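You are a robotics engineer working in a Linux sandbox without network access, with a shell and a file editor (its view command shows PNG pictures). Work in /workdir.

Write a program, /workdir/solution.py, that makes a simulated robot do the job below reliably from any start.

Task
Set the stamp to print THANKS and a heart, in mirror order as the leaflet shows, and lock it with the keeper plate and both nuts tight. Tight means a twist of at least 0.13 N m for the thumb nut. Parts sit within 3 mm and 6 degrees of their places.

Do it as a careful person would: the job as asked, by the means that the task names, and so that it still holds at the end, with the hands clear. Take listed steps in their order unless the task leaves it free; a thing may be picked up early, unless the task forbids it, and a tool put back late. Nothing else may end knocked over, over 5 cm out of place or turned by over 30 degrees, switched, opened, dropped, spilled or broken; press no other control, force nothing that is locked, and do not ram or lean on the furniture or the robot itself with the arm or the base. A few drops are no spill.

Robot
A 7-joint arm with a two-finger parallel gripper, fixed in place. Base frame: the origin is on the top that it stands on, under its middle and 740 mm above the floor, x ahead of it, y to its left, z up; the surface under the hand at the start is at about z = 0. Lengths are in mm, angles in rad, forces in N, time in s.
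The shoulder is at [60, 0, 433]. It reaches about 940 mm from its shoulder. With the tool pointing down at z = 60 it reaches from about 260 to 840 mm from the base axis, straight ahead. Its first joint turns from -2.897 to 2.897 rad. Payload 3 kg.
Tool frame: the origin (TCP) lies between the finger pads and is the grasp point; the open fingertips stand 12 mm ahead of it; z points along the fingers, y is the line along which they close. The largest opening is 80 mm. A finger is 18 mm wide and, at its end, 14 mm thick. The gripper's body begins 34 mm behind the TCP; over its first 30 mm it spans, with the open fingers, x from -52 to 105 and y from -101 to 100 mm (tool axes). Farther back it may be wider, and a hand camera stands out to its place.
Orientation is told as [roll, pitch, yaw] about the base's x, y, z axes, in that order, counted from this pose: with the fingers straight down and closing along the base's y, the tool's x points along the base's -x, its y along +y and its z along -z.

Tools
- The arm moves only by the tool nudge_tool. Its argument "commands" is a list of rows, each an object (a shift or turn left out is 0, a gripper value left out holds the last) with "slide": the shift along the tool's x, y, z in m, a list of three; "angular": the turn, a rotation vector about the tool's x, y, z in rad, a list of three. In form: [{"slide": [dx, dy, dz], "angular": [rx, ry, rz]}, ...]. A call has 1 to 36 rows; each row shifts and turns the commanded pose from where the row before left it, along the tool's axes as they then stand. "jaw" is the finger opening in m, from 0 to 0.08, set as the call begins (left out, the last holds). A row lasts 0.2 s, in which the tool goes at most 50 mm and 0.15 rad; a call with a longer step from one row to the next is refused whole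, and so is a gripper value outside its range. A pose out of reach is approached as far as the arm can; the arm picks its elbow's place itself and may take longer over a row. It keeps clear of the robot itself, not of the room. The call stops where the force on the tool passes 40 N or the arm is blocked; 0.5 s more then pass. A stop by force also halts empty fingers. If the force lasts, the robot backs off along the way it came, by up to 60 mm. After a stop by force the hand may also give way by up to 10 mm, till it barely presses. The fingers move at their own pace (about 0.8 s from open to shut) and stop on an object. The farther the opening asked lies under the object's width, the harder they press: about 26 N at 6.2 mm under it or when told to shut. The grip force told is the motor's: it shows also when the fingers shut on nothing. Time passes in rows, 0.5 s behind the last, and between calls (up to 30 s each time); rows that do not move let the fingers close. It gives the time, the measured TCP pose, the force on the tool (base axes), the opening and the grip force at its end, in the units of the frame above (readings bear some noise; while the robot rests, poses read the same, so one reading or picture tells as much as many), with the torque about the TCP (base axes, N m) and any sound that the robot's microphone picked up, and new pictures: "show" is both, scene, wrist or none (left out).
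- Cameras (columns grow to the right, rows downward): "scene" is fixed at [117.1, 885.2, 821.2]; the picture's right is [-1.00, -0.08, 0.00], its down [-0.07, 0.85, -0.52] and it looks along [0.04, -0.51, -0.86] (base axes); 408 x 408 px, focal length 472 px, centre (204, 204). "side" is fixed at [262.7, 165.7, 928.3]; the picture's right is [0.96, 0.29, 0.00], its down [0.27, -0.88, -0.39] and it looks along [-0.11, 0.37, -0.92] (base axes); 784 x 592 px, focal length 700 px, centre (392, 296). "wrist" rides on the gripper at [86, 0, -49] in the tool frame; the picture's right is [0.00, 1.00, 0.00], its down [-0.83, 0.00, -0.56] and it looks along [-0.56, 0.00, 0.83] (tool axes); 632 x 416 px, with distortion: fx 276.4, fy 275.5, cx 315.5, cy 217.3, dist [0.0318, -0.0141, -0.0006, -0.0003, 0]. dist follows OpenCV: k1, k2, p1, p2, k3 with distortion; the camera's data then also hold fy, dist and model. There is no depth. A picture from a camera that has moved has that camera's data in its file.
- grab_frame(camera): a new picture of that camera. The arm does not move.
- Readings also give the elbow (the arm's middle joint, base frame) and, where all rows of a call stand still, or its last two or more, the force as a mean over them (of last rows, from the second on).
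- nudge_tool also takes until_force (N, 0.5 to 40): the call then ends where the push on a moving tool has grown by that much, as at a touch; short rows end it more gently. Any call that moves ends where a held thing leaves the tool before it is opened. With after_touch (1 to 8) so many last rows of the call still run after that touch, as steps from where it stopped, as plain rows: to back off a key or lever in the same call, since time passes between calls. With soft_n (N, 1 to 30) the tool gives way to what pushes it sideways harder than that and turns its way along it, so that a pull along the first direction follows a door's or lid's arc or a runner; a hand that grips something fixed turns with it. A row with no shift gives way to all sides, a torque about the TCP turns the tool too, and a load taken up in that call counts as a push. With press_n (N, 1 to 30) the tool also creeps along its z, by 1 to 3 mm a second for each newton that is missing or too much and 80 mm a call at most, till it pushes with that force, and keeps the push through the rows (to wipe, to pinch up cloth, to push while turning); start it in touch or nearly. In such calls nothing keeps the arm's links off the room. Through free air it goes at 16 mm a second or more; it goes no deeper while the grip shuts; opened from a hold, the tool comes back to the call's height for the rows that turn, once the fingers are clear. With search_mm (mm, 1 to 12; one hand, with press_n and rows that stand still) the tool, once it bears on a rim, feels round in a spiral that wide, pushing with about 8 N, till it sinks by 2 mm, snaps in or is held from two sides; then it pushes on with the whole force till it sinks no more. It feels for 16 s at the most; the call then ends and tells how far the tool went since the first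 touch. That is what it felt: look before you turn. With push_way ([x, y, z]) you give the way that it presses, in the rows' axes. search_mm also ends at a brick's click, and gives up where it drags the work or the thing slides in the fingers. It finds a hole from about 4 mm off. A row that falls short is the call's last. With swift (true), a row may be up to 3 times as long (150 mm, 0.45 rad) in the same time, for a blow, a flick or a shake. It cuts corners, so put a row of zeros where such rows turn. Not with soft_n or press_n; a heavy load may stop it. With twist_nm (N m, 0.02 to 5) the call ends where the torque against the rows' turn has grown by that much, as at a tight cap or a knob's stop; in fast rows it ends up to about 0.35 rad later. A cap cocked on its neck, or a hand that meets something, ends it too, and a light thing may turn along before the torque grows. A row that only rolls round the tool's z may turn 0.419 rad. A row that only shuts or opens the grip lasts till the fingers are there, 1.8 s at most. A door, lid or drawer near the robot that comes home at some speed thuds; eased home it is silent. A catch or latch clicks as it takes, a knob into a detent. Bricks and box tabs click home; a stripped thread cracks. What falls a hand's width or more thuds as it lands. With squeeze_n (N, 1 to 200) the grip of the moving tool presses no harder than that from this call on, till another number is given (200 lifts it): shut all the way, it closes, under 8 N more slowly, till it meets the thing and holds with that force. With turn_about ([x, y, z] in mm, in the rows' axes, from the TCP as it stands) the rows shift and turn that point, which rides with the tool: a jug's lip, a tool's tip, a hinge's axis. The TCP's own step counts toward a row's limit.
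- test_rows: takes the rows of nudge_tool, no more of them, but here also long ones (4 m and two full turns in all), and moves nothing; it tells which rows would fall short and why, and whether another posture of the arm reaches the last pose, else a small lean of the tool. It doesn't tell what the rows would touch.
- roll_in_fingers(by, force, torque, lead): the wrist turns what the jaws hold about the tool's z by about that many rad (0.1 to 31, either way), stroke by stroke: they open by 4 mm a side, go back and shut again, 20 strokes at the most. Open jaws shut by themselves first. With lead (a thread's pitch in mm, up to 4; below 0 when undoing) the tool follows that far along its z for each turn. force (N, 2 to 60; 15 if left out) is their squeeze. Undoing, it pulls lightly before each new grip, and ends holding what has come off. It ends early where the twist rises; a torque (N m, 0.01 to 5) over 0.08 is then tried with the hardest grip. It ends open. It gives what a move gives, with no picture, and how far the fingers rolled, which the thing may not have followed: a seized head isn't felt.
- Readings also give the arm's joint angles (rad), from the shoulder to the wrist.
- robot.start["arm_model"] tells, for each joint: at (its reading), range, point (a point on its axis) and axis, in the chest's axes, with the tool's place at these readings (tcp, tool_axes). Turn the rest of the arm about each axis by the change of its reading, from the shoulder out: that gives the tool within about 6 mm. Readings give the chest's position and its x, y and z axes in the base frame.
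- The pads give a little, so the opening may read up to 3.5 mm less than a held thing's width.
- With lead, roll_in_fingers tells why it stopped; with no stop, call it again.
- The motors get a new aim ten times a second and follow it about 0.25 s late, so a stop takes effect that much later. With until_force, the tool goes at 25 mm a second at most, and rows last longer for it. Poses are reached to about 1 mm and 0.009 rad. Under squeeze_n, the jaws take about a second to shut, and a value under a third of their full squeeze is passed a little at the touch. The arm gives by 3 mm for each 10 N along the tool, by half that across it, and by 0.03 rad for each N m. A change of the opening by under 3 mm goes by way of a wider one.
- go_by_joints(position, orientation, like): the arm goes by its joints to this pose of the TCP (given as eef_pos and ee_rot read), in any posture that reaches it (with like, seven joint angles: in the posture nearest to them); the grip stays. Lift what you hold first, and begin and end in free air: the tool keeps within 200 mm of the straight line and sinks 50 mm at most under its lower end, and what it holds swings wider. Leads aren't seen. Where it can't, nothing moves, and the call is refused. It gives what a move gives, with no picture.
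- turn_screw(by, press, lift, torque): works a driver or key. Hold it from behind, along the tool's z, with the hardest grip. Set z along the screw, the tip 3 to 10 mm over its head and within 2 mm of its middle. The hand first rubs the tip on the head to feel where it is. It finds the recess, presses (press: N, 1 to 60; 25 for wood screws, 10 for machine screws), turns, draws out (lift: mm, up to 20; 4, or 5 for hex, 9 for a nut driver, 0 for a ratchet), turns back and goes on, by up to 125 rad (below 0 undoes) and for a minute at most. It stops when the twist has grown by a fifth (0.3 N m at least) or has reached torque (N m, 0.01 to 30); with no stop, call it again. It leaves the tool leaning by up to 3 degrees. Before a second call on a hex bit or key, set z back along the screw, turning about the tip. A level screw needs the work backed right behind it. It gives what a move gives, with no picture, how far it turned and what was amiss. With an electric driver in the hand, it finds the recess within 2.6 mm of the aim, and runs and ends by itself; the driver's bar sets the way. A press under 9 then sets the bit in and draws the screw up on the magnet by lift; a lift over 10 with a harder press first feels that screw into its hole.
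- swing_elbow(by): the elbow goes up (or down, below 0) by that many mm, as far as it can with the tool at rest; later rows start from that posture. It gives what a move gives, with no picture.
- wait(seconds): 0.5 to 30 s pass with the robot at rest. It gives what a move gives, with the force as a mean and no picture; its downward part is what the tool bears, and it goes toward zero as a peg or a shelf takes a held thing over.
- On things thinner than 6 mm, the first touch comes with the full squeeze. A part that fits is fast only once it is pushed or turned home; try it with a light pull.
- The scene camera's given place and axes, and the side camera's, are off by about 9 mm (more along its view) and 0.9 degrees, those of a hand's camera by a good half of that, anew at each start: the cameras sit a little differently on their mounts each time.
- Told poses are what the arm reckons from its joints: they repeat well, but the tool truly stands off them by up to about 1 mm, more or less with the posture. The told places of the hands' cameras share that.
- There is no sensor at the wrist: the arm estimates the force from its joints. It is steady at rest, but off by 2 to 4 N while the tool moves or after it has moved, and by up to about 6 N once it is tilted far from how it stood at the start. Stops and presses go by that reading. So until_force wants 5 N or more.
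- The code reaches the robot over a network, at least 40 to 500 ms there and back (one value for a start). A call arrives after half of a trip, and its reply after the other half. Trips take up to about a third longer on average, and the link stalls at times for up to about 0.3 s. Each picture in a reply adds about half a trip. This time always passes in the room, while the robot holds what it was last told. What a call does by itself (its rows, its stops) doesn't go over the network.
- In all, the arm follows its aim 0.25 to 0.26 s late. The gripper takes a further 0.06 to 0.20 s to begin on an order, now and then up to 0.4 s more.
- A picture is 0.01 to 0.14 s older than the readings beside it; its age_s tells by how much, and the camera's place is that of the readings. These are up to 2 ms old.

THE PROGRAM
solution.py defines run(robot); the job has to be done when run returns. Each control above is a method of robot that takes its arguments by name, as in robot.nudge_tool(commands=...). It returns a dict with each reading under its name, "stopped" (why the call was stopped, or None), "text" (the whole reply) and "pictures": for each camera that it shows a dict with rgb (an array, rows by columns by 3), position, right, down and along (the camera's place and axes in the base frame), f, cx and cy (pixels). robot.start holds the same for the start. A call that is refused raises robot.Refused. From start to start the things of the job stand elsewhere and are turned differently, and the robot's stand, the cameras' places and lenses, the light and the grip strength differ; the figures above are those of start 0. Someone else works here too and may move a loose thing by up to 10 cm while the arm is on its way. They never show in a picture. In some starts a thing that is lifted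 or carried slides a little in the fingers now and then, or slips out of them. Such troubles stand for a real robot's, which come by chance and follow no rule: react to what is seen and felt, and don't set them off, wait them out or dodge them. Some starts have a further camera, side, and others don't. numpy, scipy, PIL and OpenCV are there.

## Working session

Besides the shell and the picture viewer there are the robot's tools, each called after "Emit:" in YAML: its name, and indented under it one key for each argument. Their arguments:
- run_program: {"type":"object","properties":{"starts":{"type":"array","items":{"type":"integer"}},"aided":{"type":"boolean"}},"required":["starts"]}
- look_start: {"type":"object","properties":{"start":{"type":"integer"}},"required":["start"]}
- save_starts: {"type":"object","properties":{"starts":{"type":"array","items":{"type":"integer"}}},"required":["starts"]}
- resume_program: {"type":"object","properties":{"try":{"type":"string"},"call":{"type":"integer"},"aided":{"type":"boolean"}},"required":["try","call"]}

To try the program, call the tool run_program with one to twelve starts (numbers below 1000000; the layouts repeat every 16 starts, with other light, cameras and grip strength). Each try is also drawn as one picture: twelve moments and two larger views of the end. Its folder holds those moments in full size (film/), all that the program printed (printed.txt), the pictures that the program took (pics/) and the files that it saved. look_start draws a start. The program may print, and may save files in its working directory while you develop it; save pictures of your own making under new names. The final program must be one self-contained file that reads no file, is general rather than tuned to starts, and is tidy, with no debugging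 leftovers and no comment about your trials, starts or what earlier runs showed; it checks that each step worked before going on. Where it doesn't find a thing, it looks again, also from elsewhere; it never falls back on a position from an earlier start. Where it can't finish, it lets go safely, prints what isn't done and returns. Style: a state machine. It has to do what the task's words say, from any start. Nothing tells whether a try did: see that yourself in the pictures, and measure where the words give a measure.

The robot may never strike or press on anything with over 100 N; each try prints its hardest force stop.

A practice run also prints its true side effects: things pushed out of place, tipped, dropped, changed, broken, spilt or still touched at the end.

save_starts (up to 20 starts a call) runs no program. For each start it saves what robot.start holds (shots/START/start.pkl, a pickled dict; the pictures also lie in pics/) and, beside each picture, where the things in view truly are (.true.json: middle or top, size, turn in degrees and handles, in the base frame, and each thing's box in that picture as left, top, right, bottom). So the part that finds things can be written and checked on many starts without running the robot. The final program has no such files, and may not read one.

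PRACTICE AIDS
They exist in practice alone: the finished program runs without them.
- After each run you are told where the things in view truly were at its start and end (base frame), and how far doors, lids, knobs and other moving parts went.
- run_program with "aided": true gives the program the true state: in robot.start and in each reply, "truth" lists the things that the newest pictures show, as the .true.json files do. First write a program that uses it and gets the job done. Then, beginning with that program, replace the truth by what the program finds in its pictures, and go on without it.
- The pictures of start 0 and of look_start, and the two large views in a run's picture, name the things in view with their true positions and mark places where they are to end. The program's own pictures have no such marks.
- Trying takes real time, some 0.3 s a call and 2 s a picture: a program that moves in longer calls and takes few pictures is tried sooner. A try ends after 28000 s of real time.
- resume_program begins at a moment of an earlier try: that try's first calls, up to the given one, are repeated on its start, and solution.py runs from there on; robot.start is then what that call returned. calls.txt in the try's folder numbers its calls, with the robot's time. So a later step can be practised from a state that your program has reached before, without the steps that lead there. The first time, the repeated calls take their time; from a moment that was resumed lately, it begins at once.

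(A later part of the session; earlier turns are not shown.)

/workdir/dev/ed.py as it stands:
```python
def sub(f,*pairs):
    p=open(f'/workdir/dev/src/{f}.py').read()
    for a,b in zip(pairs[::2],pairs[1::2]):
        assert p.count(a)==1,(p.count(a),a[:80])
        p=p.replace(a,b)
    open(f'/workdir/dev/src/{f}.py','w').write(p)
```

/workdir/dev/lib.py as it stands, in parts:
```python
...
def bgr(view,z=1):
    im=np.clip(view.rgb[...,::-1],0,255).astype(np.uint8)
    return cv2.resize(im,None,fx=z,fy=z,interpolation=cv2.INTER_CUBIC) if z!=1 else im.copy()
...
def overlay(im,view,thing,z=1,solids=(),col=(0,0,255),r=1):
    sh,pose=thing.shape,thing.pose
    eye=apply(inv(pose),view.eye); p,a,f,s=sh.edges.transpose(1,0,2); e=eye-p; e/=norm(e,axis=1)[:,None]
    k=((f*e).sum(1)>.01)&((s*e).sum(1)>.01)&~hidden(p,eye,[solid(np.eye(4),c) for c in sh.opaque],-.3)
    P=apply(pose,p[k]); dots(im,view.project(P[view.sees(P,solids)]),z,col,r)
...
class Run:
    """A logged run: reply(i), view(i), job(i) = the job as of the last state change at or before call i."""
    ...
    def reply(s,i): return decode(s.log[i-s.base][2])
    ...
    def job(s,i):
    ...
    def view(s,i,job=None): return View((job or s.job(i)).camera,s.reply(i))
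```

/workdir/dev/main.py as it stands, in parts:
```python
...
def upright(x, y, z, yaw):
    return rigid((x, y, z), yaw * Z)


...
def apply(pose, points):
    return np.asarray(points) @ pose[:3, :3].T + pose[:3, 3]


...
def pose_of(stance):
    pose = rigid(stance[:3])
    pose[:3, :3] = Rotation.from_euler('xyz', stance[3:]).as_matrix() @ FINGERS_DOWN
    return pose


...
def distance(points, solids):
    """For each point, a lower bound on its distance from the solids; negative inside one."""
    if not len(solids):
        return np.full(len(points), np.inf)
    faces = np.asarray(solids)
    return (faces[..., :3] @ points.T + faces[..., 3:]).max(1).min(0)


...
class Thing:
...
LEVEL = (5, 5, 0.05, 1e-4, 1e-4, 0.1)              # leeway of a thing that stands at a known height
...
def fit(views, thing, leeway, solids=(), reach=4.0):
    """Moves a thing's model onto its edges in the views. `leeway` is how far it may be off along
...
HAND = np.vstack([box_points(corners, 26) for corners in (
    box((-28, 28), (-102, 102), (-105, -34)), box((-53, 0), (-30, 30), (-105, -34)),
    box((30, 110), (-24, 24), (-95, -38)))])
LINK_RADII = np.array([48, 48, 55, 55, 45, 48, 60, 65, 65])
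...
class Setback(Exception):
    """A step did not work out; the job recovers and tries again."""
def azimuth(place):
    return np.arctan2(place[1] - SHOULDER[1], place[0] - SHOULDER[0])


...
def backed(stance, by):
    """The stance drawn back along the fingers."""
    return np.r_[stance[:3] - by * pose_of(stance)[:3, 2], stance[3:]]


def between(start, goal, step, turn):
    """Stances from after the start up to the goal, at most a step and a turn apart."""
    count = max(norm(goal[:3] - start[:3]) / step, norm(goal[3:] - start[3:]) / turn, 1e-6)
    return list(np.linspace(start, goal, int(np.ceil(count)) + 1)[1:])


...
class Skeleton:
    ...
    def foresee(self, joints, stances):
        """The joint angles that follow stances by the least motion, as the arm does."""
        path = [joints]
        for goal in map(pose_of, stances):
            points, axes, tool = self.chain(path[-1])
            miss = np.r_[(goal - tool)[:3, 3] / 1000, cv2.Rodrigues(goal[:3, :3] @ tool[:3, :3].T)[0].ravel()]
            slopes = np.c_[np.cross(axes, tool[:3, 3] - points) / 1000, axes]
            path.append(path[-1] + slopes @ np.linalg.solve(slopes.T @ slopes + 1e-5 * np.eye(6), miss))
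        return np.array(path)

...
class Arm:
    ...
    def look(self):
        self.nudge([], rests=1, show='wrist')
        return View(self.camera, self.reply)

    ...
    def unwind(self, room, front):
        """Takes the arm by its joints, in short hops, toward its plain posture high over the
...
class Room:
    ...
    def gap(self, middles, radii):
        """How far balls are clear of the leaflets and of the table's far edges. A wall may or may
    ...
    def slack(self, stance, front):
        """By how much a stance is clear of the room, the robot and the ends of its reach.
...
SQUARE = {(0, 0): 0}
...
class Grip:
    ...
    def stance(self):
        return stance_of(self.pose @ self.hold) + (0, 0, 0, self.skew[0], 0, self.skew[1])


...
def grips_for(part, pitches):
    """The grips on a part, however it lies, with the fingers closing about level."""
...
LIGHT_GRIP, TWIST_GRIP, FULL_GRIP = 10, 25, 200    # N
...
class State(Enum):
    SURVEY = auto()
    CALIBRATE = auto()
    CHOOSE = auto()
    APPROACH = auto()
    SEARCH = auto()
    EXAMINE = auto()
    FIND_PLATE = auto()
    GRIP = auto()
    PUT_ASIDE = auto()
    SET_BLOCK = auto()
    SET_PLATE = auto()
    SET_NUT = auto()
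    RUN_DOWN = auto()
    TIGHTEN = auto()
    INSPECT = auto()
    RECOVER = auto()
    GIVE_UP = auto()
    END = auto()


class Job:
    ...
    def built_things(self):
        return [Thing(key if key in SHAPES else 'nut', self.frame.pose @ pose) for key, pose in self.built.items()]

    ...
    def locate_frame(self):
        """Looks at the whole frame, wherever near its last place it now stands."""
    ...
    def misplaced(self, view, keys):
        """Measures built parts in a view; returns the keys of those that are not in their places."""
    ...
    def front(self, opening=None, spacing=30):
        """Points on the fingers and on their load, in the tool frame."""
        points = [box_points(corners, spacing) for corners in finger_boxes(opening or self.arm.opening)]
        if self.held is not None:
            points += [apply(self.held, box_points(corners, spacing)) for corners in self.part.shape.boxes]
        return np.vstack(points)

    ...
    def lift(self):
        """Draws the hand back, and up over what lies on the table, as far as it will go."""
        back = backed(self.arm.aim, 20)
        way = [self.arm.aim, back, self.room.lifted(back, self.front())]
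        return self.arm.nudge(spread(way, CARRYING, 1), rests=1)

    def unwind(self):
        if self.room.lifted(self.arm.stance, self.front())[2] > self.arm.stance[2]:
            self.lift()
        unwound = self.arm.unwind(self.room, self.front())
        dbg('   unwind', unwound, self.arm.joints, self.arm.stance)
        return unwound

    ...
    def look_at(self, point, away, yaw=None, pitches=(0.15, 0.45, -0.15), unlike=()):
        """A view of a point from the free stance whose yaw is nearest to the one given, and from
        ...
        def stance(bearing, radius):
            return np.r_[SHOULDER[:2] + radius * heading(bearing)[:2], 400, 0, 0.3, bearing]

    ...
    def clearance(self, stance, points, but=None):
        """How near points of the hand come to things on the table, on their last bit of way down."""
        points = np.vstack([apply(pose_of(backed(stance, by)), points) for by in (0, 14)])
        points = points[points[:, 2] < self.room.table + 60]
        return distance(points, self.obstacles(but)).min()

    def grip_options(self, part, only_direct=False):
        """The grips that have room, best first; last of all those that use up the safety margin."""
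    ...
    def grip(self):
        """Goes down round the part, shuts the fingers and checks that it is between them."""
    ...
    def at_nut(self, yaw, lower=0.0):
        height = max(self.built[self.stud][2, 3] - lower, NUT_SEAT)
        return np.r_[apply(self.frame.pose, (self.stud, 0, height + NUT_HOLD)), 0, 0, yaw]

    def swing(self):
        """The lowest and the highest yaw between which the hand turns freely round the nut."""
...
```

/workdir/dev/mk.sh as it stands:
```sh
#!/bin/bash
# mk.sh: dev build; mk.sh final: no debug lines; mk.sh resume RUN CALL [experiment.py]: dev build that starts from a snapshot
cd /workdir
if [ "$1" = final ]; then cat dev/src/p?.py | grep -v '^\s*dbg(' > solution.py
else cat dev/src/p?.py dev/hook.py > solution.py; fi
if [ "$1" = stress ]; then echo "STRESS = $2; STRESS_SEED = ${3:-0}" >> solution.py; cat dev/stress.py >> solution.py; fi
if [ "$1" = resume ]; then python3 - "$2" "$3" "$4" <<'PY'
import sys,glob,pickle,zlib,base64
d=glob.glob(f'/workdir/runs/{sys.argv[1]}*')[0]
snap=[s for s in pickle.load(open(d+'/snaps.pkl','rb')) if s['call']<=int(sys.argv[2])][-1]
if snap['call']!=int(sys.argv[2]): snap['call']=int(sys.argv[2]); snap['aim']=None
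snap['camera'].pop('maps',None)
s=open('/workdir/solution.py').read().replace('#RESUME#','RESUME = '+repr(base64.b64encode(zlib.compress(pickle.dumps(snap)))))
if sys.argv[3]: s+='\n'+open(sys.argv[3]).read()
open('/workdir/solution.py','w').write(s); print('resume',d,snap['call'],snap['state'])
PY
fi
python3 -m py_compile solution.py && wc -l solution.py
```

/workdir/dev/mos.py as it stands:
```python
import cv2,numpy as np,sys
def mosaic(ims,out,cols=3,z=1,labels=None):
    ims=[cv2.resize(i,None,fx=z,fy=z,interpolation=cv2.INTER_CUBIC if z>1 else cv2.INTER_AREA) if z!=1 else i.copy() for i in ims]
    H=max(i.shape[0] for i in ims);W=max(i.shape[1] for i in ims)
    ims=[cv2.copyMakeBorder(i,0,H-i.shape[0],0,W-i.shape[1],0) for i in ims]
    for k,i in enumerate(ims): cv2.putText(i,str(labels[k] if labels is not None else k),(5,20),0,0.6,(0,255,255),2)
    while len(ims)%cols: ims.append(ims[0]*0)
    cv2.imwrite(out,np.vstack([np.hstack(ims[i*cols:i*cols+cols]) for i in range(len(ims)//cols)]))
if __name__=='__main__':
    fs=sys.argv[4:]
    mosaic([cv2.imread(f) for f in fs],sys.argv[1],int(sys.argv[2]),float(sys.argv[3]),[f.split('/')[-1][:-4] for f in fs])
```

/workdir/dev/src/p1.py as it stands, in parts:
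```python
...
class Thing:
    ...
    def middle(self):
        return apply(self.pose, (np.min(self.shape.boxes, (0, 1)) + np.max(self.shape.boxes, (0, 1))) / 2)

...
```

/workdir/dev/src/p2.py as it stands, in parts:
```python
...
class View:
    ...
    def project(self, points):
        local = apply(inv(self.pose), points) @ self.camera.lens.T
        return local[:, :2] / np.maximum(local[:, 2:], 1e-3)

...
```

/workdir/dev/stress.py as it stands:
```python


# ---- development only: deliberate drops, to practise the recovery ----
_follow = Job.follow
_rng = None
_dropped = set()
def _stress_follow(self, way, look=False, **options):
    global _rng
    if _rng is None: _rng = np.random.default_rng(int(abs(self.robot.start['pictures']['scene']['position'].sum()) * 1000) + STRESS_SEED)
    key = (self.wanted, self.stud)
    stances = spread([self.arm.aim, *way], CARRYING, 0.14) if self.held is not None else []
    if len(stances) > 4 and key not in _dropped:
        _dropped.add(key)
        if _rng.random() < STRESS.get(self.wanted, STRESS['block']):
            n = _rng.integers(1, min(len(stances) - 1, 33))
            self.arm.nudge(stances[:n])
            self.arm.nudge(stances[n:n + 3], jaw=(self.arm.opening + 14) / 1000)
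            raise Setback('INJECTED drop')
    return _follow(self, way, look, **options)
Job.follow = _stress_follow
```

View /tmp/a.png

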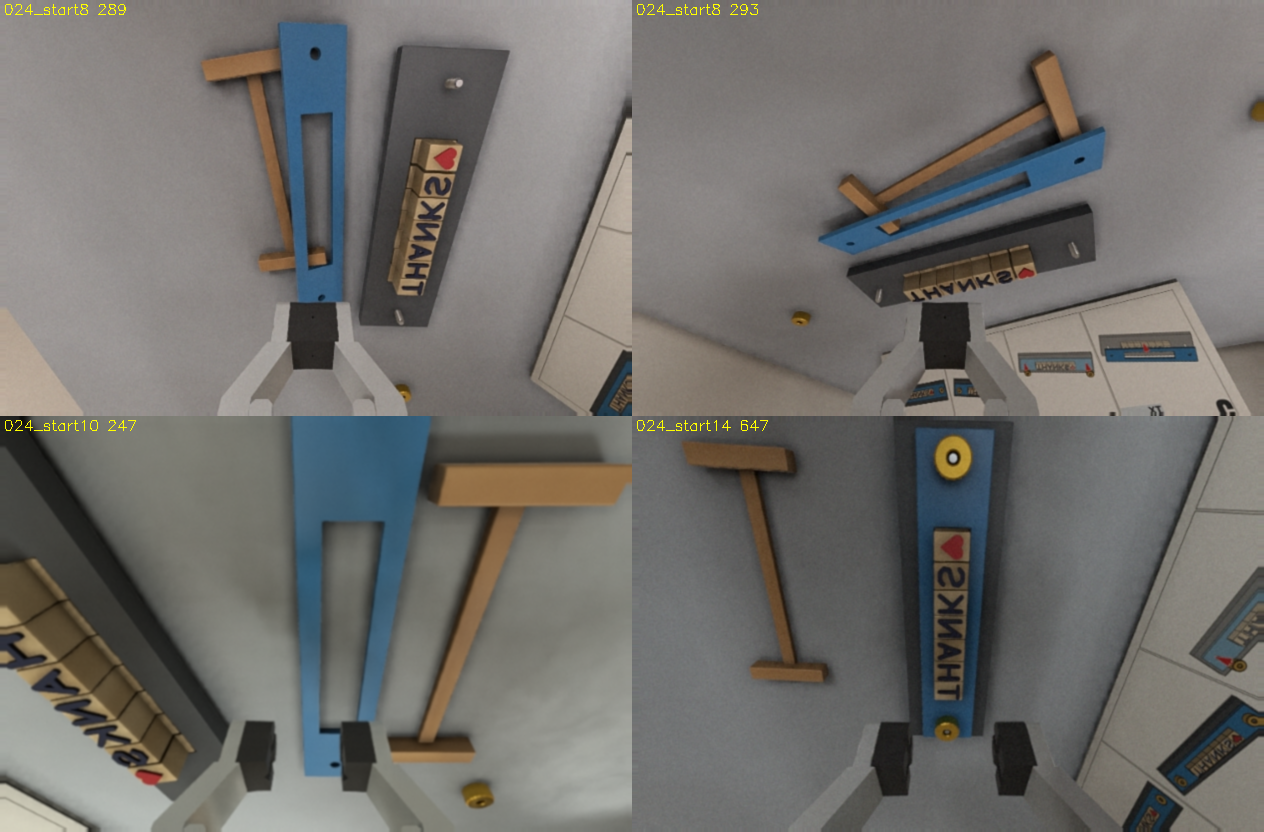

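```bash
cd /workdir/dev && grep -n "def nut_shape" -A32 src/p1.py; grep -n "^def fit" -B48 -A62 src/p2.py; python3 - <<'E'
from lib import *
R=Run('024_start14'); j=R.job(647); v=R.view(647,j); ims=[]
for t in j.built_things():
    if t.name=='nut':
        for ov in (0,1):
            im=bgr(v,6)
            if ov: overlay(im,v,t,6)
            u=v.project(t.middle[None])[0]*6
            ims.append(cv2.getRectSubPix(im,(300,300),tuple(u.tolist())))
cv2.imwrite('/tmp/a.png',np.hstack(ims))
E
```

```text
246:def nut_shape():
247-    """The nut's outline from any side: the rings of its chamfers, its flanks and its hole."""
248-    rings = ((9.65, 0), (10.6, 1), (10.6, NUT_HIGH - 1), (9.65, NUT_HIGH))
249-    slopes = ((0, -9), (9, -9), (9, 0), (9, 9), (0, 9))
250-    lines = []
251-    for side in (1, -1):
252-        for (radius, z), faces in zip(rings, itertools.pairwise(slopes)):
253-            points, normals = circle(radius, z, 38)
254-            below, above = (out * normals + up * Z for out, up in faces)
255-            lines.append(edges(points, np.cross(Z, normals), side * below, -side * above))
256-        for z in (3, NUT_HIGH / 2, NUT_HIGH - 3):
257-            points, normals = circle(10.6, z, 24)
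258-            ahead = 0.15 * side * np.cross(Z, normals)
259-            lines.append(edges(points, Z, ahead + normals, ahead - normals))
260-        points, normals = circle(3.3, NUT_HIGH / 2 + side * 4.6, 18)
261-        lines.append(edges(points, np.cross(Z, normals), side * Z - normals, side * Z + normals / 4))
262-    return Shape(np.vstack(lines), [slab(11, 11, 0, NUT_HIGH)], [],
263-                 [np.vstack([circle(10.4, z, 16)[0] for z in (0.3, NUT_HIGH - 0.3)])],
264-                 [slab(10.2, 10.2, 0.15, NUT_HIGH - 0.15)])
265-
266-
267-def rest_shape():
268-    bars = [slab(84, 7, 0, REST_TOP), slab(7, 30, 0, REST_TOP, 78), slab(7, 30, 0, REST_TOP, -78)]
269-    return Shape(np.zeros((0, 4, 3)), bars, [])
270-
271-
272-SHAPES = {'frame': frame_shape(), 'plate': plate_shape(), 'rest': rest_shape(), 'nut': nut_shape(),
273-          'lump': Shape(np.zeros((0, 4, 3)), [slab(17, 17, 0, 30)], []),
274-          **{name: block_shape(name) for name in GLYPHS}}
275-
276-
277-@dataclass(eq=False)
278-class Thing:
246-    keep = ((first * to_eye).sum(1) > 0.01) & ((second * to_eye).sum(1) > 0.01)
247-    keep &= ~hidden(points, eye, [solid(np.eye(4), corners) for corners in shape.opaque], -0.3)
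248-    keep[keep] = view.sees(apply(pose, points[keep]), solids)
249-    points, along = points[keep], along[keep]
250-    pixels = view.project(apply(pose, points))
251-    tangent = view.project(apply(pose, points + 0.1 * along)) - pixels
252-    tangent /= norm(tangent, axis=1)[:, None] + 1e-9
253-    normal = tangent[:, ::-1] * (-1, 1)
254-
255-    spans = pixels[:, None] - pixels[None]
256-    across = np.abs((spans * normal[:, None]).sum(2))
257-    crowded = ((across > 0.7) & (across < 2.5) & (np.abs((spans * tangent[:, None]).sum(2)) < 6)
258-               & (np.abs(tangent @ tangent.T) > 0.98)).any(1) & (reach < 2.5)
259-    points, pixels, tangent, normal = (a[~crowded] for a in (points, pixels, tangent, normal))
260-    if not len(points):
261-        return np.zeros(0), np.zeros((0, 6)), 0
262-
263-    steps = np.arange(-reach - 1, reach + 1.01, 0.5)
264-    profile = 0
265-    for shift in (-1.2, 0, 1.2):
266-        probe = pixels[:, None] + steps[:, None] * normal[:, None] + shift * tangent[:, None]
267-        profile = profile + cv2.remap(view.rgb, probe.astype(np.float32), None, cv2.INTER_CUBIC) / 3
268-    slope = norm(profile[:, 2:] - profile[:, :-2], axis=2)
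269-    before, peak, after = slope[:, :-2], slope[:, 1:-1], slope[:, 2:]
270-    merit = np.sqrt(peak) * np.exp(-0.5 * (steps[2:-2] / reach) ** 2) * (peak >= before) * (peak >= after)
271-    at = np.arange(len(points)), merit.argmax(1)
272-    offsets = steps[2:-2][at[1]] + 0.25 * (before[at] - after[at]) \
273-        / np.minimum(before[at] - 2 * peak[at] + after[at], -1e-6)
274-    found = (merit[at] > 0) & (peak[at] > 3)
275-
276-    local = apply(to_camera, points)
277-    pull = normal * np.diag(view.camera.lens)[:2] / local[:, 2:]
278-    pull = np.c_[pull, -(pull * local[:, :2]).sum(1) / local[:, 2]] @ to_camera[:3, :3]
279-    return offsets[found], np.c_[pull, np.cross(points, pull)][found], len(points)
280-
281-
282-@dataclass
283-class Fit:
284-    pose: np.ndarray
285-    support: float                     # the share of the edges looked for that were found in place
286-    information: np.ndarray
287-
288-
289-LEVEL = (5, 5, 0.05, 1e-4, 1e-4, 0.1)              # leeway of a thing that stands at a known height
290-NEARBY = (1, 1, 1, 0.03, 0.03, 0.03)               # of one that was measured before
291-FREE = (5, 5, 5, 0.1, 0.1, 0.1)
292-
293-
294:def fit(views, thing, leeway, solids=(), reach=4.0):
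295-    """Moves a thing's model onto its edges in the views. `leeway` is how far it may be off along
296-    and about its own axes, `reach` how many pixels the first search spans."""
297-    pose, stiffness = thing.pose, np.diag(1 / np.square(leeway))
298-    for reach in [r for r in (16, 12, 9, 7, 5, 4, 3) if r <= reach] + [2.5, 2, 1.5, 1.5]:
299-        offsets, slopes, counts = zip(*(edge_offsets(v, thing.shape, pose, solids, reach) for v in views))
300-        offsets, slopes = np.concatenate(offsets), np.vstack(slopes)
301-        moved, step, scale = twist_of(inv(thing.pose) @ pose), np.zeros(6), max(reach / 4, 0.35)
302-        for _ in range(4):
303-            weights = 1 / (1 + ((offsets - slopes @ step) / scale) ** 2) / (8 * scale ** 2)
304-            information = slopes.T @ (slopes * weights[:, None])
305-            step = np.linalg.solve(information + stiffness, slopes.T @ (weights * offsets) - stiffness @ moved)
306-        pose = pose @ rigid(step[:3], step[3:])
307-    support = (np.abs(offsets - slopes @ step) < 0.9).sum() / max(sum(counts), 20)
308-    return Fit(pose, support, information)
309-
310-
311-class Silhouette:
312-    """The warm patch that a view shows near a point, on a small screen with 1 mm cells. A cell
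313-    counts +1 in the patch, -1 outside it, and 0 where other things could be the cause."""
314-
315-    HALF = 48
316-
317-    def __init__(self, view, point, wooden, others):
318-        self.eye, self.turn = view.eye, view.pose[:3, :3]
319-        local = (point - self.eye) @ self.turn
320-        self.depth, self.corner = local[2], local[:2] - self.HALF
321-        cells = Grid(local, self.HALF, 1).points(self.depth)
322-        points, size = cells @ self.turn.T + self.eye, (2 * self.HALF + 1,) * 2
323-        rgb = cv2.remap(view.rgb, view.project(points).reshape(*size, 2).astype(np.float32), None, cv2.INTER_LINEAR)
324-        warm = warmth(np.log(rgb + 6) - view.camera.table_colour) > WARM
325-        beyond = self.eye + 2 * (points - self.eye)
326-        telling = view.sees(points, others, 2) & ~(warm.ravel() & hidden(beyond, self.eye, wooden, 2.5))
327-        telling = telling.reshape(size)
328-        patches = cv2.morphologyEx((warm & telling).astype(np.uint8), cv2.MORPH_OPEN, np.ones((2, 2)))
329-        patch = np.zeros(size, np.uint8)
330-        for outline in cv2.findContours(patches, cv2.RETR_EXTERNAL, cv2.CHAIN_APPROX_NONE)[0]:
331-            if cv2.pointPolygonTest(outline, (self.HALF,) * 2, True) > -14:
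332-                cv2.drawContours(patch, [outline], 0, 1, -1)
333-        ink = np.zeros(size, np.uint8)
334-        if patch.any():
335-            cv2.fillConvexPoly(ink, cv2.convexHull(cv2.findNonZero(patch)), 1)
336-            ink &= rgb[..., 0] < 0.7 * np.percentile(rgb[patch > 0, 0], 80)
337-        self.gain = np.where(patch | ink, 1, -1 * telling).astype(np.float32)
338-        self.area = (self.gain > 0).sum()
339-        self.ray = (points[self.gain.ravel() > 0].mean(0) if self.area else point) - self.eye
340-
341-    def match(self, hulls):
342-        cover = np.zeros(self.gain.shape, np.float32)
343-        for corners in hulls:
344-            local = (corners - self.eye) @ self.turn
345-            cells = (local[:, :2] * self.depth / local[:, 2:] - self.corner) * 16
346-            cv2.fillConvexPoly(cover, cv2.convexHull(cells.astype(np.int32)), 1, cv2.LINE_8, 4)
347-        return np.vdot(cover, self.gain)
348-
349-
350-def find_pose(views, name, point, wooden, others):
351-    """The pose of a block or nut that lies near a point in any way: first by its silhouettes in
352-    the views, then by its edges. `wooden` and `others` are the solids of the known things."""
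353-    shape = SHAPES[name]
354-    for _ in range(3):
355-        screens = [Silhouette(view, point, wooden, others) for view in views]
356-        across = [(np.eye(3) - np.outer(s.ray, s.ray) / (s.ray @ s.ray)) * (s.area > 40) for s in screens]
```

View /tmp/a.png

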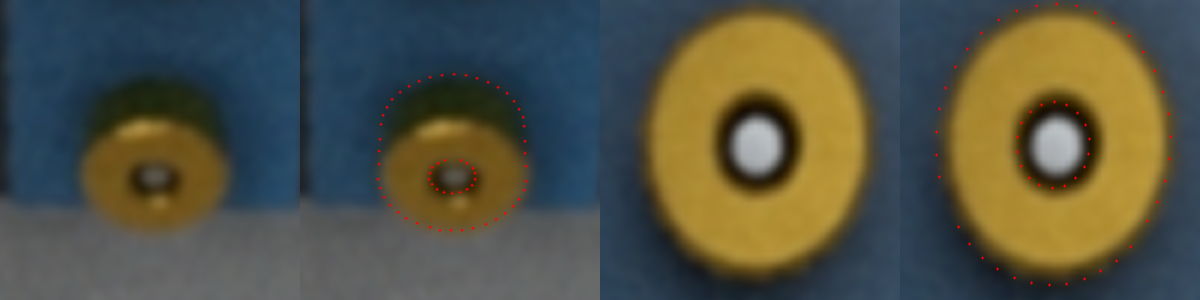

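```bash
cd /workdir/dev && cat ed.py && python3 - <<'E'
from ed import sub
sub('p3', '''    def is_free(self, path, room, floor):
        """Whether, along a path of joint angles, the joints stay in range and the links come no
        nearer to things than `floor`, or than they are at its start."""
        spares = np.minimum(path - self.ranges[:, 0], self.ranges[:, 1] - path).min(1)
        balls = np.array([self.balls(joints) for joints in path])
        return spares.min() > min(0.05, spares[0] - 0.01) \\
            and room.gap(balls, LINK_RADII) > min(floor, room.gap(balls[0], LINK_RADII)) - 3
''', '''    def leeway(self, path, room):
        """Along a path of joint angles: how far the joints are from their ends, and the links from things."""
        spares = np.minimum(path - self.ranges[:, 0], self.ranges[:, 1] - path).min(1)
        return spares, np.array([room.gap(self.balls(joints), LINK_RADII) for joints in path])

    def is_free(self, path, room, floor):
        """Whether, along a path of joint angles, the joints stay in range and the links come no
        nearer to things than `floor`, or than they are at its start."""
        spares, gaps = self.leeway(path, room)
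        return spares.min() > min(0.05, spares[0] - 0.01) and gaps.min() > min(floor, gaps[0]) - 3
''')
sub('p4', '''        yaws = azimuth(self.at_nut(0)) + np.arange(-1.4, 2.85, 0.1)
        slacks = np.array([self.room.slack(self.at_nut(yaw), self.front()) for yaw in yaws])
''', '''        yaws = azimuth(self.at_nut(0)) + np.arange(2.8, -1.45, -0.1)
        stances, skeleton = [self.at_nut(yaw) for yaw in yaws], self.arm.skeleton
        path = skeleton.foresee(self.arm.joints, between(self.arm.stance, stances[0], 22, 0.08) + stances)
        spares, gaps = skeleton.leeway(path[-len(yaws):], self.room)
        slacks = np.min([[self.room.slack(s, self.front()) for s in stances], 300 * (spares - 0.2), gaps + 3], 0)
''', '''                return yaws[widest[0]], yaws[widest[-1]]
        raise Setback('no room to turn the nut')
''', '''                return yaws[widest[-1]], yaws[widest[0]]
        self.unwind()
        raise Setback('no room to turn the nut')
''',
'''LIGHT_GRIP, TWIST_GRIP, FULL_GRIP = 10, 25, 200    # N''', '''LIGHT_GRIP, TWIST_GRIP, FULL_GRIP = 10, 30, 200    # N''',
'''for _ in range(6)])''', '''for _ in range(10)])''',
'''        if abs(closing[2]) > 0.35 or extent[axis] > 60:''', '''        if abs(closing[2]) > 0.5 or extent[axis] > 60:''',
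'''                options.append((grip.cost + 6 * failures + 0.3 * abs(stance[5] - self.arm.stance[5]), grip, stance))
''', '''                scraping = stance[2] - self.room.table < 13.5
                turn = abs(stance[5] - self.arm.stance[5])
                options.append((grip.cost + 6 * failures + 2 * scraping + 0.3 * turn, grip, stance))
''',
'''    def locate_frame(self):
        """Looks at the whole frame, wherever near its last place it now stands."""
        for away in (220, 330):
            view = self.look_at(self.frame.place, away) or self.arm.look()
''', '''    def locate_frame(self, unlike=()):
        """Looks at the whole frame, wherever near its last place it now stands."""
        for away in (220, 330):
            view = self.look_at(self.frame.place, away, unlike=unlike) or self.arm.look()
''',
'''        """Like `misplaced`, but looks a second time before it doubts a part."""''',
'''        """Like `misplaced`, but looks again from elsewhere before it doubts a part."""''',
'''self.misplaced(self.locate_frame(), wrong) if wrong''', '''self.misplaced(self.locate_frame([view]), wrong) if wrong''',
'''                self.effort += 4
                following = State.END''', '''                self.effort, self.trouble = self.effort + 4, str(trouble)
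                following = State.END''',
'''        self.spot = None               # a point to examine, and from how far
''', '''        self.spot = None               # a point to examine, and from how far
        self.trouble = ''              # the latest setback
''',
'''        self.lift()
        if self.held is not None:
            return State.PUT_ASIDE''', '''        self.lift()
        if 'out of reach' in self.trouble:
            self.unwind()
        if self.held is not None:
            return State.PUT_ASIDE''')
E
python3 - <<'E'
import sys; sys.path.insert(0,'/workdir/dev')
from lib import *
R=Run('024_start9')
for i in (430,437,447):
    j=R.job(i); t=time.time(); lo,hi=j.swing(); print(i,lo,hi,time.time()-t)
j=R.job(434); print(j.arm.skeleton.foresee(j.arm.joints,between(j.arm.stance,np.r_[j.arm.stance[:5],-1.93],22,.1))[-1], R.reply(435)['joint angles'])
for tag in ('024_start10','024_start12','024_start14','024_start15','023_start11'):
    R=Run(tag); print(tag,[np.round(np.diff(R.job(s['call']).swing())[0],1) for s in R.snaps if s['state']=='RUN_DOWN'][::4])
R=Run('024_start8'); j=R.job(293)
for g in itertools.islice(j.grip_options(j.plate),4): print(g.stance,g.width,g.opening,g.cost)
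E
```

```text
def sub(f,*pairs):
    p=open(f'/workdir/dev/src/{f}.py').read()
    for a,b in zip(pairs[::2],pairs[1::2]):
        assert p.count(a)==1,(p.count(a),a[:80])
        p=p.replace(a,b)
    open(f'/workdir/dev/src/{f}.py','w').write(p)
430 -1.4177477562070686 2.0822522437929347 0.04228830337524414
437 -0.5189521494683904 2.081047850531612 0.04967784881591797
447 -1.4189521494683912 2.081047850531612 0.04152488708496094
[-2.27  1.26  0.94  2.62 -1.98  1.    2.3 ] [-2.609, 1.726, 0.969, 2.67, -2.176, 1.452, 2.079]
024_start10 [np.float64(4.2), np.float64(4.2), np.float64(4.2), np.float64(4.2), np.float64(4.2), np.float64(4.2)]
024_start12 [np.float64(4.2), np.float64(4.2), np.float64(4.2), np.float64(4.2), np.float64(4.2), np.float64(4.2)]
024_start14 [np.float64(4.2), np.float64(4.2), np.float64(4.2), np.float64(4.2), np.float64(4.2), np.float64(4.2)]
024_start15 [np.float64(4.2), np.float64(4.2), np.float64(4.2), np.float64(4.2), np.float64(4.2)]
023_start11 [np.float64(4.2), np.float64(4.2), np.float64(4.2), np.float64(4.2), np.float64(4.2), np.float64(4.2)]
```

```bash
cd /workdir/dev && grep -n "def finger_boxes" -A14 src/p1.py; grep -n "def plate_shape" -A16 src/p1.py; grep -n "def equal_poses" -A14 src/p1.py; python3 - <<'E'
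from lib import *
R=Run('024_start8'); j=R.job(293); part=j.plate
print(part.pose, j.room.table, j.rest.pose, j.rest.place)
n=0
for g in grips_for(part,(0,)):
    s=g.stance; fine=np.vstack([j.front(g.opening,5),HAND]); n+=1
    if n<400 and n%6==0: print(s.round(2),g.width.round(1),g.opening.round(1),round(g.cost,1),round(j.room.slack(s,j.front(g.opening)),1),round(j.clearance(s,fine,part),1))
print(n)
E
```

```text
332:def finger_boxes(opening):
333-    """The two fingers in the tool frame: a pad, and a shank that flares toward the hand."""
334-    steps = ((9, 1.8, 14, -12, 12), (10, 4, 19, -12, 4), (10, 6, 28, -22, -6), (12, 12, 42, -36, -16))
335-    return [box((-x, x), (side * (opening / 2 + inner), side * (opening / 2 + outer)), (z0, z1))
336-            for side in (1, -1) for x, inner, outer, z0, z1 in steps]
337-
338-
216:def plate_shape():
217-    lines = [step_edges(rectangle(116, 22, PLATE_THICK, 6), PLATE_THICK),
218-             step_edges(rectangle(64.7, 11.8, PLATE_THICK, 5), PLATE_THICK, inward=True)]
219-    for x in (STUD_X, -STUD_X):
220-        points, normals = circle(3.6, PLATE_THICK, 10, x)
221-        lines.append(edges(points, np.cross(Z, normals), Z, Z))
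222-    bars = [slab(116, 5.1, 0, PLATE_THICK, y=y) for y in (16.9, -16.9)]
223-    ends = [slab(25.6, 22, 0, PLATE_THICK, x) for x in (90.4, -90.4)]
224-    return Shape(np.vstack(lines), bars + ends, bars + ends, pinches=[slab(116, 21.7, 0, PLATE_THICK), *bars])
225-
226-
227-def block_shape(name):
228-    boxes = [slab(8.8, 10.85, 0.2, BLOCK_FACE - 0.15), slab(8.8, 14.85, 0.2, 5.8)]
229-    lines = np.vstack([box_edges(corners, 2.0) for corners in boxes])
230-    points, along, first, second = lines.transpose(1, 0, 2)
231-    far_rim = (points[:, 2] > 23) & (second[:, 2] > 0) & ((first * points).sum(1) < 0)
232-    second[far_rim] -= first[far_rim]                # the glyph hides it at a low angle
319:def equal_poses(thing):
320-    """The poses in which a part is the same as it is now, as far as gripping it goes."""
321-    count = 6 if thing.name == 'nut' else 1 + (thing.name in SAME_UPSIDE_DOWN)
322-    return [thing.pose @ rigid(turn=k * (np.pi / 6 if thing.name == 'nut' else np.pi) * Z) for k in range(count)]
323-
324-
325-def leaflet_solid(pose, left, right):
326-    """A leaflet's stand. The pose lies on its bottom edge, with y pointing behind it."""
327-    faces = [(1, 0, 0, -right), (-1, 0, 0, left), (0, 1, 0, -198), (0, 0, 1, -268), (0, 0, -1, -50),
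328-             (0, -np.cos(LEAFLET_LEAN), np.sin(LEAFLET_LEAN), 0)]
329-    return np.array(faces) @ inv(pose)
330-
331-
332-def finger_boxes(opening):
333-    """The two fingers in the tool frame: a pad, and a shank that flares toward the hand."""
[[ -1.    -0.04   0.01 590.3 ]
 [  0.04  -0.93   0.35 167.57]
 [ -0.     0.35   0.94   7.46]
 [  0.     0.     0.     1.  ]] -0.4360712756818331 [[  1.    -0.08   0.   570.44]
 [  0.08   1.     0.   136.03]
 [  0.     0.     1.    -0.44]
 [  0.     0.     0.     1.  ]] [570.44 136.03  -0.44]
[591.06 187.89  13.45   0.36  -0.     3.1 ] 10.2 18.2 12.5 -50.1 -7.0
[576.07 188.45  13.45   0.36  -0.     3.1 ] 10.2 18.2 14.0 -50.1 -6.4
[606.05 187.32  13.45   0.36  -0.     3.1 ] 10.2 18.2 14.0 -50.1 -7.5
[556.08 189.2   13.45   0.36  -0.     3.1 ] 10.2 18.2 16.0 -50.1 -6.4
[626.03 186.57  13.45   0.36  -0.     3.1 ] 10.2 18.2 16.0 -50.1 -7.7
[591.08 188.42  14.85   0.36  -0.     3.1 ] 10.2 18.2 14.2 -36.0 -7.5
[576.09 188.98  14.85   0.36  -0.     3.1 ] 10.2 18.2 15.7 -36.0 -6.2
[606.07 187.85  14.85   0.36  -0.     3.1 ] 10.2 18.2 15.7 -36.0 -7.6
[556.1  189.73  14.85   0.36  -0.     3.1 ] 10.2 18.2 17.7 -36.0 -6.2
[626.05 187.1   14.85   0.36  -0.     3.1 ] 10.2 18.2 17.7 -36.0 -7.6
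[591.06 187.89  13.45  -0.36   0.    -0.04] 10.2 18.2 12.5 -50.1 -7.0
[576.07 188.45  13.45  -0.36   0.    -0.04] 10.2 18.2 14.0 -50.1 -6.4
[606.05 187.32  13.45  -0.36   0.    -0.04] 10.2 18.2 14.0 -50.1 -7.5
[556.08 189.2   13.45  -0.36   0.    -0.04] 10.2 18.2 16.0 -50.1 -6.4
[626.03 186.57  13.45  -0.36   0.    -0.04] 10.2 18.2 16.0 -50.1 -7.7
[591.08 188.42  14.85  -0.36   0.    -0.04] 10.2 18.2 14.2 -36.0 -7.5
[576.09 188.98  14.85  -0.36   0.    -0.04] 10.2 18.2 15.7 -36.0 -6.2
[606.07 187.85  14.85  -0.36   0.    -0.04] 10.2 18.2 15.7 -36.0 -7.6
[556.1  189.73  14.85  -0.36   0.    -0.04] 10.2 18.2 17.7 -36.0 -6.2
[626.05 187.1   14.85  -0.36   0.    -0.04] 10.2 18.2 17.7 -36.0 -7.6
120
```

```bash
cd /workdir/dev && python3 - <<'E'
from lib import *
R=Run('024_start8'); j=R.job(293); part=j.plate
out=[]
for g in grips_for(part,(0,)):
    s=g.stance; fine=np.vstack([j.front(g.opening,5),HAND])
    cl={t.name:min(distance(apply(pose_of(backed(s,b)),fine),t.solids).min() for b in (0,14)) for t in [j.frame,j.rest]+j.built_things()}
    out.append((j.clearance(s,fine,part),j.room.slack(s,j.front(g.opening)),s,g,min(cl,key=cl.get)))
for c,sl,s,g,w in sorted(out,key=lambda o:-o[0])[:60:6]: print(s.round(2),g.width.round(1),g.opening.round(1),round(g.cost,1),round(sl,1),round(c,1),w)
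E
```

```text
[554.9  157.6   25.39   0.36  -0.     3.1 ] 10.2 24.2 15.0 38.2 0.1 heart
[554.92 158.13  26.79  -0.36   0.    -0.04] 10.2 24.2 16.7 38.3 -0.0 K
[604.88 156.26  26.79   0.36  -0.     3.1 ] 10.2 24.2 14.7 38.0 -1.0 A
[574.9  157.38  26.79  -0.36   0.    -0.04] 10.2 24.2 14.7 38.1 -1.0 N
[574.88 156.85  25.39   0.36  -0.     3.1 ] 10.2 24.2 13.0 38.1 -1.2 N
[589.87 156.29  25.39  -0.36   0.    -0.04] 10.2 24.2 11.5 38.0 -1.3 N
[624.85 154.98  25.39   0.36  -0.     3.1 ] 10.2 24.2 15.0 37.7 -2.4 H
[575.5  173.18  20.82  -0.36   0.    -0.04] 43.4 51.4 15.7 -35.0 -6.1 frame
[555.49 173.4   19.42   0.36  -0.     3.1 ] 43.4 51.4 16.0 -49.0 -6.2 frame
[576.07 188.45  13.45   0.36  -0.     3.1 ] 10.2 18.2 14.0 -50.1 -6.4 frame
```

```bash
cd /workdir/dev && python3 - <<'E'
from ed import sub
sub('p4', '''SQUARE = {(0, 0): 0}
''', '''SQUARE = {(0, 0): 0}
ROLLED = {(roll, 0): 12 * abs(roll) for roll in (0, 0.15, -0.15, 0.3, -0.3)}
''', '''{14: 0, 8: 1}, SQUARE),''', '''{14: 0, 8: 1}, ROLLED),''')
E
python3 - <<'E'
from lib import *
R=Run('024_start8'); j=R.job(293); t=time.time()
for g in itertools.islice(j.grip_options(j.plate),3): print(g.stance,g.width,g.opening,g.cost,g.skew,time.time()-t)
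E
cd /workdir && dev/mk.sh resume 024_start8 293
```

```text
[589.87 156.29  25.39  -0.21   0.    -0.04] 10.200000000000001 26.450000000000003 13.296727757465453 (0.15, 0) 0.08714866638183594
[589.87 156.29  25.39   0.21  -0.     3.1 ] 10.200000000000001 26.450000000000003 13.296727757465453 (-0.15, 0) 0.09500932693481445
[589.89 156.64  26.32  -0.21  -0.11   0.01] 10.200000000000001 26.450000000000003 14.204973580116796 (0.15, 0) 0.10797858238220215
resume /workdir/runs/024_start8 293 APPROACH
2234 solution.py
```

Emit:
resume_program:
  try: "024_start8"
  call: 293

```text
start 8: the program ran to its end; ended at 667 s after 148 calls; force stops 0; side effects: none; picture: runs/026_start8/film.png
truly, at the start (base frame, mm): stamp frame middle [612.0, 248.0, 14.0], turned -6.0 degrees; letter t block middle [430.0, 338.0, 13.0], turned 90.0 degrees; letter h block middle [698.0, 30.0, 13.0], turned 109.0 degrees; letter a block middle [299.0, 401.0, 13.0], turned -107.0 degrees; letter n block middle [732.0, 95.0, 13.0], turned 44.0 degrees; letter k block middle [641.0, 336.0, 13.0], turned -108.0 degrees; letter s block middle [809.0, 295.0, 13.0], turned 6.0 degrees; heart block middle [516.0, 356.0, 13.0], turned 107.0 degrees; keeper plate middle [571.0, 136.0, 15.0], turned 4.0 degrees; thumb nut middle [372.0, 197.0, 6.0], turned -18.0 degrees; thumb nut middle [855.0, 254.0, 6.0], turned -32.0 degrees; plate rest middle [571.0, 136.0, 6.0], turned 4.0 degrees; tall diamond tile middle [240.0, 169.0, 11.0], turned 2.0 degrees
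truly, at the end (base frame, mm): stamp frame middle [613.0, 248.0, 14.0], turned -6.0 degrees; letter t block middle [667.0, 243.0, 21.0], turned -6.0 degrees; letter h block middle [649.0, 245.0, 21.0], turned -6.0 degrees; letter a block middle [631.0, 246.0, 21.0], turned -6.0 degrees; letter n block middle [613.0, 248.0, 21.0], turned -6.0 degrees; letter k block middle [595.0, 250.0, 21.0], turned -6.0 degrees; letter s block middle [577.0, 252.0, 21.0], turned 174.0 degrees; heart block middle [558.0, 254.0, 21.0], turned -6.0 degrees; keeper plate middle [612.0, 248.0, 17.0], turned -6.0 degrees; thumb nut middle [372.0, 197.0, 6.0], turned -18.0 degrees; thumb nut middle [855.0, 254.0, 6.0], turned -32.0 degrees; tall diamond tile middle [240.0, 169.0, 11.0], turned 2.0 degrees; low diamond tile middle [240.0, 249.0, 7.0], turned -7.0 degrees; tall diamond tile middle [140.0, 169.0, 11.0], turned 8.0 degrees; tall diamond tile middle [240.0, 329.0, 11.0], turned 5.0 degrees; low diamond tile middle [140.0, 249.0, 7.0], turned -4.0 degrees
APPROACH (nut): no grip has room
Not done: the first nut, the second nut
```

```bash
cd /workdir && awk '/built plate/{n++} n>=1' runs/026_start8/dbg.txt | cut -c1-170 | head -70; grep "loose" runs/024_start8/dbg.txt | cut -c1-400
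```

```text
[327]    built plate [-0.52 -0.1  13.75 -0.09  0.1   0.37] 1.08 0.99
[327] STATE CHOOSE plate 511.0
[327] STATE APPROACH nut 511.0
[328]    grip [854.96 253.83  17.48   0.     0.75   3.14] False 20.4 37.4 12.67 2 21.76
[329]    measure nut [854.29 253.14  -0.44] -0.0 0.0 0.39
[329]    measure nut [854.2  254.14  -0.44] -0.37 0.0 0.36
[329]    lumps [[39, 311], [241, 170], [384, 199], [856, 255]]
[329] STATE EXAMINE nut 513.6
[331]    measure nut [855.81 254.37  -0.44] -0.0 0.0 0.53
[331]    lumps [[39, 311], [241, 170], [384, 199], [856, 255]]
[333]    measure nut [855.77 254.14  -0.44] 0.0 0.0 0.5
[333]    lumps [[39, 311], [241, 170], [384, 199], [856, 255]]
[335]    measure nut [855.6  254.48  -0.44] 0.0 0.0 0.53
[335]    lumps [[39, 311], [241, 170], [384, 199], [856, 255]]
[335]    pose [854.06 252.72  16.6 ] 133.9 17.04 0.91 0.54
[335] STATE APPROACH nut 518.2
[335] STATE SEARCH nut 518.2
[335] STATE EXAMINE nut 518.2
[337]    measure nut [855.28 253.73  -0.44] -0.0 0.0 0.84
[337]    lumps [[39, 311], [241, 170], [384, 199]]
[337] STATE APPROACH nut 520.9
[337] STATE SEARCH nut 520.9
[337] STATE EXAMINE nut 520.9
[339]    lumps [[39, 311], [241, 170], [384, 199]]
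[339] STATE APPROACH nut 522.9
[339] STATE SEARCH nut 522.9
[339] STATE EXAMINE nut 522.9
[341]    lumps [[39, 311], [241, 170], [384, 199]]
[341] STATE APPROACH nut 526.2
[341] STATE SEARCH nut 526.2
[341] STATE EXAMINE nut 526.2
[343]    lumps [[39, 311], [241, 170], [274, 175]]
[343] STATE APPROACH nut 529.8
[344]    grip [855.28 253.73  17.48   0.     0.75   3.14] False 20.4 37.4 12.67 2 21.73
[345]    measure nut [854.27 254.22  -0.44] -0.0 0.0 0.38
[345]    measure nut [856.11 253.8   -0.44] -0.0 0.0 0.52
[345]    lumps [[39, 311], [241, 170], [274, 175], [856, 254]]
[345] STATE EXAMINE nut 533.6
[347]    measure nut [855.81 254.41  -0.44] 0.0 0.0 0.54
[347]    lumps [[39, 311], [241, 170], [274, 175], [856, 255]]
[349]    measure nut [855.82 254.27  -0.44] -0.0 0.0 0.56
[349]    lumps [[39, 311], [241, 170], [274, 175], [856, 255]]
[351]    measure nut [855.75 254.3   -0.44] -0.0 0.0 0.58
[351]    lumps [[39, 311], [241, 170], [274, 175], [856, 255]]
[351]    pose [853.89 252.52  11.63] 12.15 12.06 0.89 0.58
[351] STATE APPROACH nut 538.2
[352]    grip [853.76 250.48  22.64  -0.21   0.49   2.98] False 20.4 37.4 11.84 2 17.97
[353]    measure nut [855.06 253.56  -0.44] -0.22 0.0 0.51
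[353]    measure nut [857.31 254.7    5.25] 55.8 9.17 0.54
[353]    lumps [[39, 311], [241, 170], [274, 175], [857, 254]]
[353] STATE EXAMINE nut 541.1
[355]    measure nut [855.36 253.72  -0.44] 0.1 0.0 0.84
[355]    lumps [[39, 311], [241, 170], [274, 175]]
[357]    measure nut [855.24 254.88  -0.44] -0.0 0.0 0.52
[357]    measure nut [855.79 254.63  -0.44] 0.1 0.0 0.5
[357]    lumps [[39, 311], [241, 170], [274, 175], [856, 255]]
[359]    measure nut [855.78 254.8   -0.44] -0.0 0.0 0.52
[359]    lumps [[39, 311], [241, 170], [274, 175], [856, 255]]
[359]    pose [855.35 251.81   6.66] 153.86 7.09 0.87 0.6
[359] STATE APPROACH nut 546.7
[364]    unwind True [ 0.29  0.1   0.02  2.2  -0.    0.84 -2.6 ] [576.4  169.1  338.2   -0.     0.     2.92]
[364] SETBACK no grip has room
[364] STATE RECOVER nut 554.3
[365] STATE EXAMINE nut 555.5
[367]    measure nut [855.43 253.9   -0.44] -0.0 0.0 0.49
[367]    measure nut [855.13 248.55   4.47] -98.71 23.54 0.58
[367]    lumps [[39, 311], [241, 170], [274, 175], [856, 254]]
[369]    measure nut [855.19 252.96  -0.44] 0.0 0.0 0.47
[369]    lumps [[39, 311], [241, 170], [274, 175], [856, 255]]
[371]    measure nut [855.5  254.87  -0.44] -0.0 0.0 0.5
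[15]    loose [('H', [698.0, 30.0], False), ('nut', [854.0, 252.0], False), ('nut', [371.0, 198.0], False), ('A', [299.0, 401.0], False), ('T', [430.0, 337.0], False), ('S', [809.0, 295.0], False), ('N', [732.0, 95.0], False), ('heart', [516.0, 357.0], True), ('K', [641.0, 336.0], True)]
```

```bash
cd /workdir/dev && python3 - <<'E'
from lib import *
R=Run('026_start8'); ims=[]
for i in (329,331,333,335,337,345):
    j=R.job(i); v=R.view(i,j); t=Thing('nut',upright(855.2,253.8,j.room.table,0))
    s=fit([v],t,LEVEL); t.pose=s.pose
    row=[]
    for ov in (0,1):
        im=bgr(v,4)
        if ov: overlay(im,v,t,4)
        u=v.project(t.middle[None])[0]*4
        row.append(cv2.getRectSubPix(im,(210,210),tuple(u.tolist())))
    e=v.eye-t.middle
    print(i,round(s.support,2),norm(e).round(),np.degrees(np.arccos(e[2]/norm(e))).round())
    ims.append(np.vstack(row))
cv2.imwrite('/tmp/a.png',np.hstack(ims))
E
grep -n "nut" ../runs/024_start8/dbg.txt | grep -v loose | head -20 | cut -c1-150; grep "lumps" ../runs/024_start8/dbg.txt | grep "\[3[6-9][0-9], [12][09][0-9]\]" | head -3
```

```text
329 0.46 153.0 2.0
331 0.51 180.0 4.0
333 0.54 189.0 4.0
335 0.55 190.0 4.0
337 0.82 245.0 4.0
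345 0.46 152.0 2.0
75:[70]    measure nut [371.75 197.4   -0.44] 0.0 0.0 0.55
80:[72]    measure nut [371.56 197.23  -0.44] -0.19 0.0 0.85
86:[74]    measure nut [371.36 197.37  -0.44] -0.17 0.0 0.96
166:[156]    measure nut [855.55 253.69  -0.44] 0.05 0.0 0.84
176:[167]    measure nut [855.22 253.43  -0.44] 0.0 0.0 0.76
177:[167]    measure nut [855.17 253.45  -0.44] 0.05 0.0 0.75
231:[206]    measure nut [371.87 197.86  -0.44] 0.07 0.0 0.96
233:[208]    measure nut [371.92 197.66  -0.44] -0.08 0.0 0.89
234:[208]    measure nut [371.92 197.66  -0.44] 0.01 0.0 0.92
240:[210]    measure nut [854.88 253.7   -0.44] 0.02 0.0 0.87
241:[210]    measure nut [854.89 253.69  -0.44] -0.02 0.0 0.85
243:[212]    measure nut [855.6  253.65  -0.44] -0.0 0.0 0.87
244:[212]    measure nut [855.61 253.65  -0.44] 0.02 0.0 0.89
246:[214]    measure nut [854.69 253.83  -0.44] -0.44 0.0 1.0
247:[214]    measure nut [854.72 253.82  -0.44] -0.44 0.0 1.0
252:[216]    measure nut [854.96 253.83  -0.44] -0.37 0.0 1.0
298:[261]    measure nut [377.   197.58  -0.44] 0.37 0.0 0.48
[261]    lumps [[39, 311], [241, 170], [384, 199]]
```

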